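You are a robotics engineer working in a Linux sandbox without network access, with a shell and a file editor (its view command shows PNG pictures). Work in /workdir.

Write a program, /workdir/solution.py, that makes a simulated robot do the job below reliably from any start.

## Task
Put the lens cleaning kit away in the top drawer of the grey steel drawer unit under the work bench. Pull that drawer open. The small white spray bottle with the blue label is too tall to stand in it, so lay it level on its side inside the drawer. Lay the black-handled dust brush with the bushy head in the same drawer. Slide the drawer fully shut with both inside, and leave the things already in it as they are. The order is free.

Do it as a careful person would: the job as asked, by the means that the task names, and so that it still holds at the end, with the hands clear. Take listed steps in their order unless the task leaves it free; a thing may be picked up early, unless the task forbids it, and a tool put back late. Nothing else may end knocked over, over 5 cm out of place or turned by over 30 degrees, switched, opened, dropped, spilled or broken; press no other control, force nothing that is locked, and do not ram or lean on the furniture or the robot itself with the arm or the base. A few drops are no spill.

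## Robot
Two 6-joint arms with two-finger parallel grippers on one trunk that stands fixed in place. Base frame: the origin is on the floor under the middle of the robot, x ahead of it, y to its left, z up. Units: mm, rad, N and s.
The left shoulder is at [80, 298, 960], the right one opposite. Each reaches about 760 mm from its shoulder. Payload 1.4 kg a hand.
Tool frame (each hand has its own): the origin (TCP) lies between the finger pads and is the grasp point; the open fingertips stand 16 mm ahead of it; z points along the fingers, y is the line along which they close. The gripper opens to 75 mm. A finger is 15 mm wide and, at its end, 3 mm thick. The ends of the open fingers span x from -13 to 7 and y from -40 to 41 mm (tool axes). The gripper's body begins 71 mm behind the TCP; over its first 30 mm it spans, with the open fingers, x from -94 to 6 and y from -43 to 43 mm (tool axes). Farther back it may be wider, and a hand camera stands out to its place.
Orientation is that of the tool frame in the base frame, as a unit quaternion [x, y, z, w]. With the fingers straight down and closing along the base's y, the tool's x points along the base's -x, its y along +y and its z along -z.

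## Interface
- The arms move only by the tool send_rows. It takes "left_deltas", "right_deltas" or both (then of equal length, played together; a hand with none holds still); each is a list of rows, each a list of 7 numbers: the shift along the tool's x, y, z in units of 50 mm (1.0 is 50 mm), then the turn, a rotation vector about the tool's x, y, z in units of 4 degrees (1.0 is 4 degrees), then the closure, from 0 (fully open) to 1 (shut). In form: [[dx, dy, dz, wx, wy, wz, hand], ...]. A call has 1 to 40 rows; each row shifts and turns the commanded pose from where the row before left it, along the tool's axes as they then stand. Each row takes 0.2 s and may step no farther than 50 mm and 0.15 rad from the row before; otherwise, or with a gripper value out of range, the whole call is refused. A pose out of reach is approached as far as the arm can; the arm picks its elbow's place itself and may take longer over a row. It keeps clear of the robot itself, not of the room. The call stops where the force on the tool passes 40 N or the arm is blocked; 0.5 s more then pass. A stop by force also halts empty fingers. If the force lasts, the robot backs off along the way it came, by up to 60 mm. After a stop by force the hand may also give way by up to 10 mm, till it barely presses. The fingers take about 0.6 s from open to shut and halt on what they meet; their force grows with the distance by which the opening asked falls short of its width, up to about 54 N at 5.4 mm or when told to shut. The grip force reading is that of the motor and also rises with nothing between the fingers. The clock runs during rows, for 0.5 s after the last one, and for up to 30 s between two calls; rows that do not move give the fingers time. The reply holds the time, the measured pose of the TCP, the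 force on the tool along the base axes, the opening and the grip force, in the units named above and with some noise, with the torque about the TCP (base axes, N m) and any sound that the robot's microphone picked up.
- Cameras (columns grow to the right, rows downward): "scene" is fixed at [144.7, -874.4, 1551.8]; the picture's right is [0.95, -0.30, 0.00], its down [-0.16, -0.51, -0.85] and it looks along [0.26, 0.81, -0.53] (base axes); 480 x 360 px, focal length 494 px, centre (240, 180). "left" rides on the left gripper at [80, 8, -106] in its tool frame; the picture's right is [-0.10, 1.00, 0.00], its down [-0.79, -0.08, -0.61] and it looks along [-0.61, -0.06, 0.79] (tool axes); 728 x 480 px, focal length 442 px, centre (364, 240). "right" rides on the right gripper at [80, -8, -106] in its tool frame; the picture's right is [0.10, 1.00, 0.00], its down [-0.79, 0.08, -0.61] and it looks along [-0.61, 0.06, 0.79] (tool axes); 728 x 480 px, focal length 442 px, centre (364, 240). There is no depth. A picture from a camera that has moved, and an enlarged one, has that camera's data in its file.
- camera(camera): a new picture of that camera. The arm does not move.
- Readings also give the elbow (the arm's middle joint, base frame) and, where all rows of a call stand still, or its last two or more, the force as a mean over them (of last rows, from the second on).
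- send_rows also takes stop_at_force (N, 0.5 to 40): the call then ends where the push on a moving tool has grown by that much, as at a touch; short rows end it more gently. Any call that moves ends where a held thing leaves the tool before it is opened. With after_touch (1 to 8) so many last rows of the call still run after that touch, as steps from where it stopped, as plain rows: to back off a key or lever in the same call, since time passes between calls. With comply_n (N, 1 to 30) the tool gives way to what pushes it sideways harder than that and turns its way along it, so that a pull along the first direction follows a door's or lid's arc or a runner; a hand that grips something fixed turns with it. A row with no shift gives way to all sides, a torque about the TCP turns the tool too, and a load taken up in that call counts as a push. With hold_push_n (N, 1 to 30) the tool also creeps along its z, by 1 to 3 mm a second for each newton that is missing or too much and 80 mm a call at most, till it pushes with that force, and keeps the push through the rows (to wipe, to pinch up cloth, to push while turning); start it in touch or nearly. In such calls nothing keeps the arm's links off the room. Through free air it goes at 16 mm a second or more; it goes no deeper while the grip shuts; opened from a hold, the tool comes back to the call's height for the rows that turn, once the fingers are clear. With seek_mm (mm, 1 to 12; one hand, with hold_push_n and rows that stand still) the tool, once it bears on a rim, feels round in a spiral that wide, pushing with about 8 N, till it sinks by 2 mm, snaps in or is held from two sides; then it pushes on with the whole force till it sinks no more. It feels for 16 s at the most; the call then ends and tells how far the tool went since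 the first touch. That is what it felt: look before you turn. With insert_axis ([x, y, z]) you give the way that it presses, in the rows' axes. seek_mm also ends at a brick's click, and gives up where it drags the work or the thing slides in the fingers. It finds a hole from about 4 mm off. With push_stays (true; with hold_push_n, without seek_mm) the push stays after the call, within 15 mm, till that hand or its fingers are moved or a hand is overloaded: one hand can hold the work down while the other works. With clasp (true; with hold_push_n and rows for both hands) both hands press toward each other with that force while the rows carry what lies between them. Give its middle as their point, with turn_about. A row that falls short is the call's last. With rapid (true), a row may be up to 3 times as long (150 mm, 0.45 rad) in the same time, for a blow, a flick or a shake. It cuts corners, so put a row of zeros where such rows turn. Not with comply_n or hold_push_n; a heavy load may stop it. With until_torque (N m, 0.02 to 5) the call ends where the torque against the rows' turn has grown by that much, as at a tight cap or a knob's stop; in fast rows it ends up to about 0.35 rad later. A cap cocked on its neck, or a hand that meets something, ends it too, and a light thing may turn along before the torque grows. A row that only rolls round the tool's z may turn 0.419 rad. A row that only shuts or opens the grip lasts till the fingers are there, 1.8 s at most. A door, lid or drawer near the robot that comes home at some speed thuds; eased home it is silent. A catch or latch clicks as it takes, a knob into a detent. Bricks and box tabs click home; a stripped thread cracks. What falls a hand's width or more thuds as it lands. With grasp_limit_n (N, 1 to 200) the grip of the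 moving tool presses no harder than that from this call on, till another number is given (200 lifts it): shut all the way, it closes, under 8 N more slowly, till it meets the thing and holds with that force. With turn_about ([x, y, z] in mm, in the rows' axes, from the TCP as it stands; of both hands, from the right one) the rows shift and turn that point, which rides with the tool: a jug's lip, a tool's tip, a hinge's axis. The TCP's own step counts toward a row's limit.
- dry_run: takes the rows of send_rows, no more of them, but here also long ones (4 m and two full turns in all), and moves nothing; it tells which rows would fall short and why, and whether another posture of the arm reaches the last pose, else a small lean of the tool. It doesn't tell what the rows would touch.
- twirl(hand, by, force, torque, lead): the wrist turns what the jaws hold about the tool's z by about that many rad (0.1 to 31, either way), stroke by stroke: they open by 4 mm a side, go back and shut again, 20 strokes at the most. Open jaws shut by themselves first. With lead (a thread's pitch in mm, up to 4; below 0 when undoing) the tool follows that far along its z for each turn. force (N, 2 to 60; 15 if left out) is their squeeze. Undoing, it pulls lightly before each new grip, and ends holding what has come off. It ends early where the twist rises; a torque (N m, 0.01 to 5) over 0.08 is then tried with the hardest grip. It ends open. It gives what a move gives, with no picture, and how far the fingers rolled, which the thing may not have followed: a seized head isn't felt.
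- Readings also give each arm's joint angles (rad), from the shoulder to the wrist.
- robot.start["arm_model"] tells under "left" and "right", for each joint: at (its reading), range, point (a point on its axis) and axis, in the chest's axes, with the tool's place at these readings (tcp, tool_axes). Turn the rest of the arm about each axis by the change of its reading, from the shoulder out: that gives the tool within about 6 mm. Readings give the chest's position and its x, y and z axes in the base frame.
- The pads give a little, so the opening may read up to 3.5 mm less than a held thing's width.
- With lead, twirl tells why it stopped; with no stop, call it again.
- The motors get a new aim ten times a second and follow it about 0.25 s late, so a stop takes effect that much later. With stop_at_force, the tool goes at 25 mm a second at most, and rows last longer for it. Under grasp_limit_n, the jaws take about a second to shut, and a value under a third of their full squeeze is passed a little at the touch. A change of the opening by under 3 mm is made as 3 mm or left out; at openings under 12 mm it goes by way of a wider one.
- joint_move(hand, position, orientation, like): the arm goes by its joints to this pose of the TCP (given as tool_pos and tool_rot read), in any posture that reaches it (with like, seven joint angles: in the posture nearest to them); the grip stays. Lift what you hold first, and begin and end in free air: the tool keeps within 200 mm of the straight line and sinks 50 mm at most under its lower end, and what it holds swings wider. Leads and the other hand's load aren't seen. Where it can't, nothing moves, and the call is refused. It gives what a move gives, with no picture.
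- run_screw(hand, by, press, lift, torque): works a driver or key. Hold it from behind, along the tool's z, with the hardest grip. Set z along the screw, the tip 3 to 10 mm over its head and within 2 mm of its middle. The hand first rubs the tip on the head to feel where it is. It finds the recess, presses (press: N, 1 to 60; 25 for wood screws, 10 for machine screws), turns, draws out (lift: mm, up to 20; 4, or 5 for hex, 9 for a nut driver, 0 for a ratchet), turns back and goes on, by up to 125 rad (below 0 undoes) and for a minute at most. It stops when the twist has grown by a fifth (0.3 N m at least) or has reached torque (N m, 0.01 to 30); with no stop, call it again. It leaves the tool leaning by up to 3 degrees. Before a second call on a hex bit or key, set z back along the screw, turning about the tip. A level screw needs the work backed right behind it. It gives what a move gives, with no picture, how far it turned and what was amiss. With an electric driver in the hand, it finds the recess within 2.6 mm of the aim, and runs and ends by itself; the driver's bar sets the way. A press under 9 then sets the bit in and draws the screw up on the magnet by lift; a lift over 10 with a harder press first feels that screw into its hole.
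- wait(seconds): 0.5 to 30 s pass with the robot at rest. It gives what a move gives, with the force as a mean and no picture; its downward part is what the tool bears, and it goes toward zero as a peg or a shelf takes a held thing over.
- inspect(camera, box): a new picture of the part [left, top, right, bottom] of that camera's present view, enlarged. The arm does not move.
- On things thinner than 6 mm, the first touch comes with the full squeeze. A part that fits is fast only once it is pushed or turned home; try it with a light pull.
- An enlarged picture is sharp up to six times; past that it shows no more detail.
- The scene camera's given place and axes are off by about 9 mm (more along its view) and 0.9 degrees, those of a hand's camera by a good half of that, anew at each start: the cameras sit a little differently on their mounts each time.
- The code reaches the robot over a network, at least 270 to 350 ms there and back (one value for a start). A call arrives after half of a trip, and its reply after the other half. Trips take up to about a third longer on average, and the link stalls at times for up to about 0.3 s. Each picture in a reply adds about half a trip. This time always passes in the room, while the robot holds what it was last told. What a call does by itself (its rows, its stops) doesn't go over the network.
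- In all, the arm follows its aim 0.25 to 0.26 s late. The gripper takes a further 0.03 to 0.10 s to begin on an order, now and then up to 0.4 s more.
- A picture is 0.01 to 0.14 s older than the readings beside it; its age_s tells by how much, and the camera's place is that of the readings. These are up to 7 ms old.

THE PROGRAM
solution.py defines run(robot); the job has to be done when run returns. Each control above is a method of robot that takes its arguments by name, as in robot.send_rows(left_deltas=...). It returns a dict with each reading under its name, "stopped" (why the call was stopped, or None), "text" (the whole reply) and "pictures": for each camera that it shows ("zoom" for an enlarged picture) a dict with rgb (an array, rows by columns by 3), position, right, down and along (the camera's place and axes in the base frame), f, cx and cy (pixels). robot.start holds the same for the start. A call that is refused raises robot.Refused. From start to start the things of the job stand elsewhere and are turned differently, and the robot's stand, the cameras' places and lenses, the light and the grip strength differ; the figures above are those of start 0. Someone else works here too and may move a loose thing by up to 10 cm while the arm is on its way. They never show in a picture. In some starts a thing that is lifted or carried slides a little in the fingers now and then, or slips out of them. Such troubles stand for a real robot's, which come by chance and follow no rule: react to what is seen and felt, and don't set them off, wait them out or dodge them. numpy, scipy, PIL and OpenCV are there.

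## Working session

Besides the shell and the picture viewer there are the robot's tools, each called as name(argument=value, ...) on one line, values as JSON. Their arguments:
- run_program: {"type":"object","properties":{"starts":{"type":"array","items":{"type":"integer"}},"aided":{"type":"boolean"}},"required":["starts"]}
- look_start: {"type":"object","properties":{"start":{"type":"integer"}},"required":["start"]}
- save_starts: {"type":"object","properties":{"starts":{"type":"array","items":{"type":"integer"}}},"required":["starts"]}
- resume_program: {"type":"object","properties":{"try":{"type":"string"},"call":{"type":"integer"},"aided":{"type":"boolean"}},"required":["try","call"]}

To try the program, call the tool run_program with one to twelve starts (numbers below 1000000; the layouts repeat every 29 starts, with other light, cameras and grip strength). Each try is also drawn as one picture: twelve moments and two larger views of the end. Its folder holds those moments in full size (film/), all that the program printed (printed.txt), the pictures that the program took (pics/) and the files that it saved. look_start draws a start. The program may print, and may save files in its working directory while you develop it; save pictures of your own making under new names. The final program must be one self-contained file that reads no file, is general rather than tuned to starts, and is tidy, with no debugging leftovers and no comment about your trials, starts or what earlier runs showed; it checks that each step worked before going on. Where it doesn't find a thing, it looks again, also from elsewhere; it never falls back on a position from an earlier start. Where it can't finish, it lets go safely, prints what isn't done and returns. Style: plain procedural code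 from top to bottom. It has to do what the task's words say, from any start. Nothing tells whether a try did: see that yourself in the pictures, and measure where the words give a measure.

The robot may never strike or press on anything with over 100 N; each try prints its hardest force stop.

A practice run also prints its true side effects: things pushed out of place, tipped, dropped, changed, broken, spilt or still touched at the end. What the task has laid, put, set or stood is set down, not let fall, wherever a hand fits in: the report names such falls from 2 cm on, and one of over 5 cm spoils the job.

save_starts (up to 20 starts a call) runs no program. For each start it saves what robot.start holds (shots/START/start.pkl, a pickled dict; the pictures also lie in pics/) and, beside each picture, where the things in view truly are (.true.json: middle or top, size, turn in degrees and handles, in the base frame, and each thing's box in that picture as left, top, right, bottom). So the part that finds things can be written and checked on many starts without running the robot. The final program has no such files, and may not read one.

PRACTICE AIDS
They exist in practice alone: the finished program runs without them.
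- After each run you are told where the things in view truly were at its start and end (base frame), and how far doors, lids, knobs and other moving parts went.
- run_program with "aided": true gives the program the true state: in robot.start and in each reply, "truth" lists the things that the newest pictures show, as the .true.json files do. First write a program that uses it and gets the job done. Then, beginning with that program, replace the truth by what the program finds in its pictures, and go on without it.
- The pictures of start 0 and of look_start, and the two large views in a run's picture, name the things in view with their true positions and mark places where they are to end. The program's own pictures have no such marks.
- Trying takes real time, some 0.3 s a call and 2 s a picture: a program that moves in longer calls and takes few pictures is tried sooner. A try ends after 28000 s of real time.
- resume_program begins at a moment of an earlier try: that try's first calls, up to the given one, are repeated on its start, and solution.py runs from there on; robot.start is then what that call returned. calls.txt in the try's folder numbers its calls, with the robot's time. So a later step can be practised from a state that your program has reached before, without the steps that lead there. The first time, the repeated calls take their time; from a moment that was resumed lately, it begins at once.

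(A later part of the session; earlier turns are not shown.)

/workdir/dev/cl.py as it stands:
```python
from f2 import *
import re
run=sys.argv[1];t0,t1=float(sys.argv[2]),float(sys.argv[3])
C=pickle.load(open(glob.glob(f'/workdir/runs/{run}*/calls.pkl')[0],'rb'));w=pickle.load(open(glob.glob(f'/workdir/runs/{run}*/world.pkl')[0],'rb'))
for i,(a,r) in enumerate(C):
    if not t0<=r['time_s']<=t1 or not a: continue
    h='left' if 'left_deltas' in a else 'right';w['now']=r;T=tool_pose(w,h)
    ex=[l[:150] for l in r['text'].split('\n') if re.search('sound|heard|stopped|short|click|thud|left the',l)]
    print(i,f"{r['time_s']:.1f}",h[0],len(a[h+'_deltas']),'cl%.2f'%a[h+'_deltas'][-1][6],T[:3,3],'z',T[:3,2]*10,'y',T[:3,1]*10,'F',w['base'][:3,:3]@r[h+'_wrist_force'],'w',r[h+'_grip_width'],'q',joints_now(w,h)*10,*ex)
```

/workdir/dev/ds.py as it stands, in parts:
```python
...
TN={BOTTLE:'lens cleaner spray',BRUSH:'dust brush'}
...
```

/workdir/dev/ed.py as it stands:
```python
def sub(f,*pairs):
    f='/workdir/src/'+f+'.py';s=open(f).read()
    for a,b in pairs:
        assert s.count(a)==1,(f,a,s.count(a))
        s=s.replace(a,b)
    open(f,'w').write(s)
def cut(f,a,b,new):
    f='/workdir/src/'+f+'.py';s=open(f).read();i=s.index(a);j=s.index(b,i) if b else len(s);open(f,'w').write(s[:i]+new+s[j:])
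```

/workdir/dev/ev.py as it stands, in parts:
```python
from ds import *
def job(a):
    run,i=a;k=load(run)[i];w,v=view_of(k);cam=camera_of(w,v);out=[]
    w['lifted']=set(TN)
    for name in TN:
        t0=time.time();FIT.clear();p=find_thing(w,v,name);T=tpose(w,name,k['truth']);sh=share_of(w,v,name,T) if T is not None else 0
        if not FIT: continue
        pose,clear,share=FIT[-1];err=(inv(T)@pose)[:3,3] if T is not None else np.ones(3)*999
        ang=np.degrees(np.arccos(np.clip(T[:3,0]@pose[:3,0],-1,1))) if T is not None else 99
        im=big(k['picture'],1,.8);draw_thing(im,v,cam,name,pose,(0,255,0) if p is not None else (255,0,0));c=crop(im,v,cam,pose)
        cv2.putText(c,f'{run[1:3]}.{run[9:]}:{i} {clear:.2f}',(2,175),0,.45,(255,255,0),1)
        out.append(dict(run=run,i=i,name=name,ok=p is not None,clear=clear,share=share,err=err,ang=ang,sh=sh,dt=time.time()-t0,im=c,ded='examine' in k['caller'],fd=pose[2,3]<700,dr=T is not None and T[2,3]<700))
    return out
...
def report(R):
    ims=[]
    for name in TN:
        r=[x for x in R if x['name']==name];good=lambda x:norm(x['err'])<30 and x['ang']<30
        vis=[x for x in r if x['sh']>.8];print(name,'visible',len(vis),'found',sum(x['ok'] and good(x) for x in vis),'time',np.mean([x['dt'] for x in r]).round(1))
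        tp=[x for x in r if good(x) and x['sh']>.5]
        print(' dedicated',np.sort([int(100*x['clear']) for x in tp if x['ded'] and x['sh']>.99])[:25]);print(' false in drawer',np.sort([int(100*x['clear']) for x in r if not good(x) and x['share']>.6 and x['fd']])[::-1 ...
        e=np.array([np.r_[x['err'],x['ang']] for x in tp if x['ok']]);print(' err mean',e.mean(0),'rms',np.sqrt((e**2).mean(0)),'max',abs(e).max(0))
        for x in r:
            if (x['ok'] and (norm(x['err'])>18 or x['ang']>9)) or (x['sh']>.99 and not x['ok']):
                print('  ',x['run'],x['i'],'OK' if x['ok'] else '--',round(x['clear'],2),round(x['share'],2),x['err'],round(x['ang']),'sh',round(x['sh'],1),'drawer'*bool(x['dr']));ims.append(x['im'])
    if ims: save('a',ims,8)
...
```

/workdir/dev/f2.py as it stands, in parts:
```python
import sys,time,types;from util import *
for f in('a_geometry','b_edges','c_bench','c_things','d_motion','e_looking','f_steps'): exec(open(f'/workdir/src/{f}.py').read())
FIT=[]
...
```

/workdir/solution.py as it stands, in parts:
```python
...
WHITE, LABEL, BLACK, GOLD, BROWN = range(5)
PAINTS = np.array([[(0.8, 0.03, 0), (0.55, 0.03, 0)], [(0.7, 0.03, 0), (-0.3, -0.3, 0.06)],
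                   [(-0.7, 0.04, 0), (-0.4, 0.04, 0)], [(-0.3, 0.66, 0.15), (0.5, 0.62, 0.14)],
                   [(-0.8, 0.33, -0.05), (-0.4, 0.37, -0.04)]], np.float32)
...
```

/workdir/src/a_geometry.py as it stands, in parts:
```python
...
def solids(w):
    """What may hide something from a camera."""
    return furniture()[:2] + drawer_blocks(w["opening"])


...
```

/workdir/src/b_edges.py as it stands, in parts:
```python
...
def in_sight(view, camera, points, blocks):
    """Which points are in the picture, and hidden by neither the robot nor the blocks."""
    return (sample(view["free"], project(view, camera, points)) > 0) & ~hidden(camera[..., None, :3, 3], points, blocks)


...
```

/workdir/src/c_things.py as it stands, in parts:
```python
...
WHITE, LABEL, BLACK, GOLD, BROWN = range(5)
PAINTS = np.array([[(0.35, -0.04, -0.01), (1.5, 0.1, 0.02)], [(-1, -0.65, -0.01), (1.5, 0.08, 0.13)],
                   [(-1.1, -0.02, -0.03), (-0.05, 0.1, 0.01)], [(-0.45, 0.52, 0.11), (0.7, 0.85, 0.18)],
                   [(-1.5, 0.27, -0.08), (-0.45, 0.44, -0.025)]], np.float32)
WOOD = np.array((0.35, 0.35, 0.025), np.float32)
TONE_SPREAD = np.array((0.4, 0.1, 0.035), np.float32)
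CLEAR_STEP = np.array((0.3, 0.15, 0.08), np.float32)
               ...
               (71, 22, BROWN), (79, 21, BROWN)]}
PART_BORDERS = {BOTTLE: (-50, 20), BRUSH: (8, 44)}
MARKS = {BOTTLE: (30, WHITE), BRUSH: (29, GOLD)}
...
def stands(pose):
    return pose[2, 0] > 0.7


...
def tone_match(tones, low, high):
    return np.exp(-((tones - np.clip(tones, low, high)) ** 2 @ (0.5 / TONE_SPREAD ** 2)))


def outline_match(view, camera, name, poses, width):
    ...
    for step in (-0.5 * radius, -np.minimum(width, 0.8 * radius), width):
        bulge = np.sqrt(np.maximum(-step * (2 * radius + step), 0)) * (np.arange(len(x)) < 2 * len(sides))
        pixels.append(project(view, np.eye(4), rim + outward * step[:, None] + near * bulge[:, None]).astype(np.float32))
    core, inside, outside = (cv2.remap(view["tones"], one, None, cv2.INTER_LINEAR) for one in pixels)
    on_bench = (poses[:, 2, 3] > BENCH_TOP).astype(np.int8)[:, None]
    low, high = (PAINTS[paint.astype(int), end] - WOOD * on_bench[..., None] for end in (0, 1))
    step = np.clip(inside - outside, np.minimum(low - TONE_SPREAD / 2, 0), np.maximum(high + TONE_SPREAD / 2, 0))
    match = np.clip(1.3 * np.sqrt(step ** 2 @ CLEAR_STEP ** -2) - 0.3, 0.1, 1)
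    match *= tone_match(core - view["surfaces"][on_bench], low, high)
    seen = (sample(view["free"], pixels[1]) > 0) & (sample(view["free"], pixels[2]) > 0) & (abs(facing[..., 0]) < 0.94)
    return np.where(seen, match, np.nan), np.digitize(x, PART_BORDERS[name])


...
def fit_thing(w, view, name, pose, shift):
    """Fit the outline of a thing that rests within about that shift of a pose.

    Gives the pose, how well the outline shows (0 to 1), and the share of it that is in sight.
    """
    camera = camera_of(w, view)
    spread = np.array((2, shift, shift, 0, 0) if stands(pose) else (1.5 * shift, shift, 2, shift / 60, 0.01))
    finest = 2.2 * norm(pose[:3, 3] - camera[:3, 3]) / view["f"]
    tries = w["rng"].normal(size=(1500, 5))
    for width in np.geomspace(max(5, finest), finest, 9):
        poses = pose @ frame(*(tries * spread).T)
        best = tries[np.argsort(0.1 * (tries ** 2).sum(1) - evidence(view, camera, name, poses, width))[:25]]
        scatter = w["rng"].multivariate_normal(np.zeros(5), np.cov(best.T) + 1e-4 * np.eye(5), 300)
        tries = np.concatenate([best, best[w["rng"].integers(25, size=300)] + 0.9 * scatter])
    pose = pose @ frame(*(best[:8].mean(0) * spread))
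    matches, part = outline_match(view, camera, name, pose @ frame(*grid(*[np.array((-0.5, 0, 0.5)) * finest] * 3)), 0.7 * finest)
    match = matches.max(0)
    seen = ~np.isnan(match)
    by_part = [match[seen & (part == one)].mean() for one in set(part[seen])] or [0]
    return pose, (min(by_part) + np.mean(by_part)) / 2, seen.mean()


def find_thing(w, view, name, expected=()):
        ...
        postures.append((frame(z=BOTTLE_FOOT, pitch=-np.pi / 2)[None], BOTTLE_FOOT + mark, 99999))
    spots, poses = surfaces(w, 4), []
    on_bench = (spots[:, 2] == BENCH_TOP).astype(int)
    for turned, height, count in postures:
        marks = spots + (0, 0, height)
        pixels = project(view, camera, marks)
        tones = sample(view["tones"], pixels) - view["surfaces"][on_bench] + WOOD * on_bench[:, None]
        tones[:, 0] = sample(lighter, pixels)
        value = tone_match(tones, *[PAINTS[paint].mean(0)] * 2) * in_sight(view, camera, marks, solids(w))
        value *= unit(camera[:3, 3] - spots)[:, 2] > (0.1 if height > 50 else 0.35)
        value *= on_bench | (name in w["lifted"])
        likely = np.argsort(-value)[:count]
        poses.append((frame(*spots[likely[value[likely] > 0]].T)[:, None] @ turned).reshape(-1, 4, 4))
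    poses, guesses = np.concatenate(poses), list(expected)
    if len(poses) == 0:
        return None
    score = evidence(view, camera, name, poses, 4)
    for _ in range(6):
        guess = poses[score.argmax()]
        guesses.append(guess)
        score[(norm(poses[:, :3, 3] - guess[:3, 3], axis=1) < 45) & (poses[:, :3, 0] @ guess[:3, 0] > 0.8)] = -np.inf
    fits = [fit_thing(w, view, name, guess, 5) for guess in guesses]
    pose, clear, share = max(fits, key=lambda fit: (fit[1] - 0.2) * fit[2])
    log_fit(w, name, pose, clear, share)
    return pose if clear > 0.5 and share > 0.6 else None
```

```bash
cd /workdir/dev; export OMP_NUM_THREADS=1; python3 cl.py 015_start14 399 408 | cut -c1-200; python3 - <<'E'
exec(open('ed.py').read())
sub('c_things',('''    match *= tone_match(core - view["surfaces"][on_bench], low, high)
''','''    surface = view["surfaces"][on_bench]
    surface[:, 0, 0] = np.percentile(outside[..., 0], 70, axis=1)
    match *= tone_match(core - surface, low, high)
'''),('(0.4, 0.1, 0.035)','(0.22, 0.11, 0.035)'),
('[(0.35, -0.04, -0.01), (1.5, 0.1, 0.02)], [(-1, -0.65, -0.01), (1.5, 0.08, 0.13)]','[(0.45, -0.04, -0.01), (2.5, 0.12, 0.02)], [(-1.1, -0.65, -0.01), (2.5, 0.12, 0.13)]'),
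('[(-1.1, -0.02, -0.03), (-0.05, 0.1, 0.01)], [(-0.45, 0.52, 0.11), (0.7, 0.85, 0.18)]','[(-1.2, -0.02, -0.03), (0.3, 0.1, 0.01)], [(-0.5, 0.52, 0.11), (1.2, 0.85, 0.18)]'),
('[(-1.5, 0.27, -0.08), (-0.45, 0.44, -0.025)]','[(-1.7, 0.27, -0.08), (0, 0.44, -0.025)]'),('(0.35, 0.35, 0.025)','(0.6, 0.35, 0.025)'),
('BOTTLE: (-50, 20)','BOTTLE: (20,)'),('(2, shift, shift, 0, 0) if stands(pose) else (1.5 * shift, shift, 2, shift / 60, 0.01)','(0.6, shift, shift, 0, 0) if stands(pose) else (1.5 * shift, shift, 0.6, shift / 60, 0.01)'),
('key=lambda fit: (fit[1] - 0.2) * fit[2])','key=lambda fit: (fit[1] - 0.3) * fit[2] * (1.5 if stands(fit[0]) else 1))'),
('tone_match(tones, *[PAINTS[paint].mean(0)] * 2)','tone_match(tones, *PAINTS[paint]) + 0.01 * np.tanh(tones @ (1, 3 * (paint == GOLD), 0))'))
sub('c_things',('''        value = tone_match(tones, *PAINTS[paint]) + 0.01 * np.tanh(tones @ (1, 3 * (paint == GOLD), 0)) * in_sight(view, camera, marks, solids(w))''',
'''        value = tone_match(tones, *PAINTS[paint]) * in_sight(view, camera, marks, solids(w))'''))
s=open('ev.py').read()
s=s.replace("def job(a):","if os.environ.get('ONLY'): TN={k:v for k,v in TN.items() if os.environ['ONLY'] in k}\ndef job(a):")
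s=s.replace("print(' false in drawer'","print(' true in drawer',np.sort([int(100*x['clear']) for x in tp if x['dr']])[:25]);print(' false in drawer'")
open('ev.py','w').write(s)
E
time python3 ev.py
```

```text
89 399.9 r 2 cl0.00 [114.7 111.9 804.2] z [ 8.4  0.8 -5.3] y [-0.9 10.   0. ] F [-15.1  -0.7   2.5] w 74.8 q [ 8.6 12.   9.7  0.1 -0.3  0.8]
90 401.2 r 2 cl0.00 [123.2 112.9 800. ] z [ 8.4  0.8 -5.3] y [-0.9 10.   0. ] F [-9.1 -0.6  1.2] w 74.8 q [ 8.6 12.5  8.8  0.5 -0.3  0.9]
91 403.8 r 3 cl1.00 [124.4 112.  800.9] z [ 8.5  0.7 -5.3] y [-0.9 10.  -0. ] F [ 1.5 -0.3 -0.3] w 45.8 q [ 8.6 12.6  8.7  0.5 -0.4  0.8]
92 406.5 r 3 cl0.00 [124.3 112.7 800.9] z [ 8.5  0.8 -5.3] y [-0.9 10.  -0. ] F [ 0.1 -0.2 -0.2] w 74.8 q [ 8.6 12.6  8.7  0.5 -0.4  0.9]
93 407.9 r 3 cl0.00 [105.  110.6 801.1] z [ 8.4  0.7 -5.4] y [-0.9 10.  -0. ] F [ 8.6  0.9 -2.8] w 74.8 q [ 8.6 11.6 10.5 -0.2 -0.4  0.8]
spray bottle visible 111 found 103 time 1.2
 dedicated [48 64 65 65 68 74 77 79 80 80 81 84 86 86 86 87 88 90 91 91 92 95 95 96 97]
 true in drawer [ 69  74  80  80  80  81  86  88  92  92  94  95  96  97  97  98  98  99  99  99 100 100 100 100]
 false in drawer [77 76 74 70 68 67 66 66 66 66 65 65 63 63 63 60 60 59 58 58 57 56 56 55 54]
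 true clear [48 53 64 65 65 68 69 70 72 74 74 77 79 80 80 80 81 81 81 83 84 84 85 86 86]
 false clear [93 77 76 74 74 74 71 71 71 70 70 70 70 69 68 68 67 67 66 66 66 66 65 65 63]
 err mean [ 0.  -1.1 -1.8  0.3] rms [2.1 4.5 4.  1. ] max [ 8.6 11.2 12.8  7.2]
   012_start1 9 OK 0.6 0.88 [-240.9 -190.4  374.2] 90 sh 0.3 
   012_start1 10 OK 0.7 0.71 [-44.5  22.5 -27.2] 90 sh 0.3 
   012_start1 18 OK 0.5 1.0 [-121.3 -263.4 -153. ] 90 sh 0.0 
   012_start1 21 -- 0.48 1.0 [-134.6 -246.4 -153. ] 90 sh 1.0 
   012_start1 23 OK 0.61 0.82 [-406.6 -220.8 -153.3] 90 sh 0.0 
   012_start2 9 OK 0.51 1.0 [-240.9 -212.4   94.2] 90 sh 0.0 
   012_start2 10 OK 0.64 1.0 [-197.4 -178.3  144.9] 0 sh 0.5 
   012_start28 12 OK 0.63 0.76 [-241.2 -299.6  193.3] 90 sh 0.0 
   012_start28 13 OK 0.56 0.88 [-240.9 -294.9  299.3] 90 sh 0.0 
   012_start5 18 OK 0.72 0.85 [277.  363.4 240.8] 90 sh 0.0 drawer
   014_start5 11 OK 0.76 1.0 [-241.3 -221.7   32.2] 90 sh 0.0 
   014_start5 12 OK 0.53 1.0 [-240.6 -219.8   37.9] 90 sh 0.3 
   014_start5 17 OK 0.74 1.0 [269.4 400.  240.6] 90 sh 0.0 drawer
   014_start8 12 OK 0.56 0.91 [-240.8 -178.2  215.2] 90 sh 0.2 
   014_start19 10 OK 0.66 1.0 [-196.8 -180.   169.6] 0 sh 0.0 
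   014_start19 11 OK 0.7 0.65 [-241.4 -203.4  280.6] 90 sh 0.0 
   014_start3 11 OK 0.59 0.71 [-241.2 -260.1   68.4] 90 sh 0.0 
   014_start6 12 OK 0.65 1.0 [-240.8 -274.1  361.7] 90 sh 0.0 
   014_start7 11 OK 0.67 0.88 [-240.9 -272.   205.5] 90 sh 0.0 
   015_start10 9 OK 0.6 1.0 [-241.4 -348.   180.6] 90 sh 0.0 
   015_start10 10 OK 0.57 0.68 [-241.  -354.7  147.2] 90 sh 0.0 
   015_start11 11 OK 0.55 1.0 [-240.9 -308.9  290.4] 90 sh 0.0 
   015_start11 14 OK 0.52 1.0 [ -44.  -347.5 -193.9] 90 sh 0.0 
   015_start12 9 OK 0.66 1.0 [-241.1 -386.2   64.6] 90 sh 0.2 
   015_start12 10 OK 0.67 0.76 [-241.1 -401.6  196.7] 90 sh 0.0 
   015_start12 20 OK 0.71 0.74 [ 280.  -481.5  197.1] 140 sh 0.0 drawer
   015_start13 10 OK 0.64 1.0 [-196.9 -252.6  103.2] 0 sh 0.0 
   015_start13 14 OK 0.5 1.0 [  -0.3 -152.8 -305.5] 0 sh 0.0 
   015_start13 21 OK 0.58 1.0 [-240.9 -271.    30.8] 90 sh 0.5 
   015_start13 22 OK 0.93 0.97 [-44.2  62.2   6.9] 90 sh 0.8 
   015_start14 12 OK 0.77 0.76 [-240.8 -260.2  108.1] 90 sh 0.3 
   015_start14 15 OK 0.7 0.82 [   0.2 -148.8 -200.2] 0 sh 0.3 
   015_start14 18 OK 0.69 1.0 [ -43.8 -140.2   12.3] 90 sh 1.0 
   015_start14 19 OK 0.52 1.0 [-241.2 -287.3  298. ] 89 sh 0.0 
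   015_start14 21 -- 0.73 0.32 [ -0.  -13.5  -4.7] 0 sh 1.0 
   015_start14 24 OK 0.67 1.0 [-43.8 -85.8  -9.2] 91 sh 1.0 
   015_start14 25 OK 0.53 0.97 [-44.2 -62.9  -1.3] 90 sh 1.0 
   015_start14 26 OK 0.74 0.79 [  -0.2 -166.4 -175. ] 0 sh 0.5 
   015_start14 34 -- 0.49 1.0 [-0.7  0.4  1.4] 0 sh 1.0 
   015_start14 37 -- 0.78 0.53 [-197.  -255.7  153.5] 0 sh 1.0 
   015_start14 49 OK 0.71 0.76 [ -6.4  83.7 196.9] 163 sh 0.3 drawer
   015_start15 9 OK 0.68 1.0 [-240.8 -304.3  159.5] 90 sh 0.0 
   015_start15 17 OK 0.55 0.62 [-196.8 -137.8  383.1] 0 sh 0.0 
   015_start15 19 OK 0.67 1.0 [-196.7 -289.5  351.7] 0 sh 0.0 
   015_start15 23 OK 0.58 0.62 [-197.1 -287.7  236.9] 0 sh 0.0 
   015_start5 11 OK 0.74 1.0 [-240.8 -217.3   23.3] 90 sh 0.0 
   015_start5 20 OK 0.72 1.0 [117.1 447.5 241.6] 90 sh 0.0 drawer
   015_start5 22 OK 0.71 0.74 [240.5 430.3 241.2] 90 sh 0.0 drawer
   015_start9 18 OK 0.65 1.0 [-241.  -142.3   52.8] 89 sh 0.2 
   015_start9 24 OK 0.62 1.0 [ -44.4   92.6 -267.1] 90 sh 0.0 
dust brush visible 115 found 111 time 1.1
 dedicated [51 61 64 72 75 76 79 86 89 89 91 92 92 92 94 94 95 95 95 96 96 98 98 98 98]
 true in drawer [86 89 89 94 96 96 96 98 99 99 99 99 99]
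 false in drawer [23 21 21 21 19 19 18 18 15 12]
 true clear [17 51 61 61 62 64 64 69 72 75 76 76 79 80 81 82 83 84 86 86 86 86 86 88 88]
 false clear [53 52 46 40 34 28 28 23 23 21 21 21 19 19 19 18 18 15 12 12  9  9]
 err mean [ 2.   1.  -0.1  1.6] rms [5.2 5.2 0.3 2.2] max [15.1 16.3  1.3 12.6]
   012_start1 21 -- 0.66 0.26 [95.6 18.  -0.1] 35 sh 1.0 
   014_start5 21 OK 0.97 1.0 [12.5 13.2 -0.1] 2 sh 1.0 
   015_start14 18 OK 0.52 1.0 [ -3.6 -16.3   0.2] 13 sh 1.0 
   015_start14 31 OK 0.53 1.0 [-189.4  150.7   -0.1] 59 sh 0.0 
   015_start14 42 OK 0.53 1.0 [-178.7  149.5   -0.1] 66 sh 0.3 
   015_start9 15 -- 0.26 0.29 [123.3  22.4  -0. ] 169 sh 1.0 
real	3m58.660s
user	7m33.263s
sys	0m9.159s
```

```bash
cd /workdir && ls -la . src dev && cat build.sh && wc -l src/*.py
```

```text
.:
total 116
drwxr-xr-x  8 agent agent  4096 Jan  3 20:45 .
drwxr-xr-x 22 root  root   4096 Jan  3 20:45 ..
-rwxr-xr-x  1 agent agent   210 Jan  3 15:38 build.sh
drwxr-xr-x  4 agent agent  4096 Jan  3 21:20 dev
drwxr-xr-x  2 agent agent  4096 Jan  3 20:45 pics
drwxr-xr-x 30 agent agent  4096 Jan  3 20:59 runs
drwxr-xr-x 71 agent agent  4096 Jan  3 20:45 shots
-rw-r--r--  1 agent agent 78397 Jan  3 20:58 solution.py
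drwxr-xr-x  2 agent agent  4096 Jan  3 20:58 src
drwxr-xr-x  3 agent agent  4096 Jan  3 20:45 start0

dev:
total 57700
drwxr-xr-x 4 agent agent     4096 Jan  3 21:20 .
drwxr-xr-x 8 agent agent     4096 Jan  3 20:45 ..
-rw-r--r-- 1 agent agent  2460515 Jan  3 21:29 a.png
-rw-r--r-- 1 agent agent     4549 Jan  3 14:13 al0.py
-rw-r--r-- 1 agent agent      977 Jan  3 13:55 armgeo.py
-rw-r--r-- 1 agent agent  1485305 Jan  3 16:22 b.png
-rw-r--r-- 1 agent agent     1265 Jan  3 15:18 c1.py
-rw-r--r-- 1 agent agent     1785 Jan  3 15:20 c2.py
-rw-r--r-- 1 agent agent     1137 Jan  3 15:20 c3.py
-rw-r--r-- 1 agent agent     1604 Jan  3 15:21 c4.py
-rw-r--r-- 1 agent agent     1871 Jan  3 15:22 c5.py
-rw-r--r-- 1 agent agent     1743 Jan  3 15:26 c6.py
-rw-r--r-- 1 agent agent   789518 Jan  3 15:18 cal.pkl
-rw-r--r-- 1 agent agent     1526 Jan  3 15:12 cal_run.py
-rw-r--r-- 1 agent agent      721 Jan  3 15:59 cl.py
-rw-r--r-- 1 agent agent     3219 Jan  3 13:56 core0.py
-rw-r--r-- 1 agent agent      825 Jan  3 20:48 d1.py
-rw-r--r-- 1 agent agent     1042 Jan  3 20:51 d2.py
-rw-r--r-- 1 agent agent      783 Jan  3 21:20 d3.py
-rw-r--r-- 1 agent agent     2409 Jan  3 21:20 ds.py
-rw-r--r-- 1 agent agent      733 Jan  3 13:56 e1.py
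-rw-r--r-- 1 agent agent     1465 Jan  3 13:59 e2.py
-rw-r--r-- 1 agent agent     1095 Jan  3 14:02 e3.py
-rw-r--r-- 1 agent agent      331 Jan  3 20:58 ed.py
-rw-r--r-- 1 agent agent 38407688 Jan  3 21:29 ev.pkl
-rw-r--r-- 1 agent agent     2897 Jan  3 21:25 ev.py
-rw-r--r-- 1 agent agent     1247 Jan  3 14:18 f1.py
-rw-r--r-- 1 agent agent     2210 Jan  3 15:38 f2.py
-rw-r--r-- 1 agent agent     1249 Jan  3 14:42 f3.py
-rw-r--r-- 1 agent agent     1097 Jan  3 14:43 f4.py
-rw-r--r-- 1 agent agent      203 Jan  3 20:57 f5.py
-rw-r--r-- 1 agent agent     1152 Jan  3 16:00 fr.py
-rw-r--r-- 1 agent agent     1542 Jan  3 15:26 full28.pkl
-rw-r--r-- 1 agent agent     1542 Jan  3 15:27 full38.pkl
-rw-r--r-- 1 agent agent     1542 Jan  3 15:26 full5.pkl
-rw-r--r-- 1 agent agent     3773 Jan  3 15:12 g_run_keep.py
-rw-r--r-- 1 agent agent      571 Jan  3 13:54 hands.py
-rw-r--r-- 1 agent agent  3711451 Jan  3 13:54 hands0.png
-rw-r--r-- 1 agent agent  3690239 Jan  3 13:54 hands1.png
-rw-r--r-- 1 agent agent      780 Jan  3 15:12 l1.py
-rwxr-xr-x 1 agent agent      200 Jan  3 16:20 lg.sh
-rw-r--r-- 1 agent agent      497 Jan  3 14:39 m1.py
-rw-r--r-- 1 agent agent      393 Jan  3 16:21 mk.py
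-rw-r--r-- 1 agent agent     1043 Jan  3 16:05 o1.py
-rw-r--r-- 1 agent agent     1194 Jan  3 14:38 o2.py
-rw-r--r-- 1 agent agent     1081 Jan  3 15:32 o3.py
-rw-r--r-- 1 agent agent  3436830 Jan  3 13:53 scenes0.png
-rw-r--r-- 1 agent agent  3296032 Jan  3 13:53 scenes1.png
-rw-r--r-- 1 agent agent  1455888 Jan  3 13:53 scenes2.png
-rw-r--r-- 1 agent agent    74652 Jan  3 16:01 sol_012.py
drwxr-xr-x 2 agent agent     4096 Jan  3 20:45 src_v1
drwxr-xr-x 2 agent agent     4096 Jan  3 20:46 src_v2
-rw-r--r-- 1 agent agent     1012 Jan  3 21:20 st.py
-rw-r--r-- 1 agent agent     1305 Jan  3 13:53 summ.py
-rw-r--r-- 1 agent agent      978 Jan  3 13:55 summ2.py
-rw-r--r-- 1 agent agent      458 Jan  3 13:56 t1.py
-rw-r--r-- 1 agent agent     2080 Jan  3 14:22 t10.py
-rw-r--r-- 1 agent agent      585 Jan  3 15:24 t11.py
-rw-r--r-- 1 agent agent      717 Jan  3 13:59 t2.py
-rw-r--r-- 1 agent agent      549 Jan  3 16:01 t20.py
-rw-r--r-- 1 agent agent      394 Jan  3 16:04 t21.py
-rw-r--r-- 1 agent agent      699 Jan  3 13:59 t3.py
-rw-r--r-- 1 agent agent      288 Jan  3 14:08 t4.py
-rw-r--r-- 1 agent agent     2963 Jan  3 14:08 t5.py
-rw-r--r-- 1 agent agent      445 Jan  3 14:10 t6.py
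-rw-r--r-- 1 agent agent     1553 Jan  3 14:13 t7.py
-rw-r--r-- 1 agent agent      412 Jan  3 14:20 t8.py
-rw-r--r-- 1 agent agent      985 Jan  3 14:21 t9.py
-rw-r--r-- 1 agent agent     2404 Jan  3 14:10 util.py
-rw-r--r-- 1 agent agent     1487 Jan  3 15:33 v1.py
-rw-r--r-- 1 agent agent     2061 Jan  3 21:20 vw.py
-rw-r--r-- 1 agent agent     1468 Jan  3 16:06 y_aid_old.py

src:
total 104
drwxr-xr-x 2 agent agent  4096 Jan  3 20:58 .
drwxr-xr-x 8 agent agent  4096 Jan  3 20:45 ..
-rw-r--r-- 1 agent agent 11966 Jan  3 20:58 a_geometry.py
-rw-r--r-- 1 agent agent  7759 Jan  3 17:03 b_edges.py
-rw-r--r-- 1 agent agent  9334 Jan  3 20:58 c_bench.py
-rw-r--r-- 1 agent agent  8906 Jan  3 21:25 c_things.py
-rw-r--r-- 1 agent agent  9419 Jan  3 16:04 d_motion.py
-rw-r--r-- 1 agent agent  9847 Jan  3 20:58 e_looking.py
-rw-r--r-- 1 agent agent  9987 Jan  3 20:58 f_steps.py
-rw-r--r-- 1 agent agent  8478 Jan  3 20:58 g_run.py
-rw-r--r-- 1 agent agent  2976 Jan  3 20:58 z_dev.py
#!/bin/bash
cd /workdir
if [ "$1" = final ]; then cat src/[a-x]_*.py | grep -vE '^\s+log(_view|_fit)?\(' > solution.py; else cat src/[a-z]_*.py > solution.py; fi
python3 -c "import solution"; wc -l solution.py
  256 src/a_geometry.py
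  148 src/b_edges.py
  195 src/c_bench.py
  156 src/c_things.py
  198 src/d_motion.py
  194 src/e_looking.py
  193 src/f_steps.py
  199 src/g_run.py
   76 src/z_dev.py
 1615 total
```

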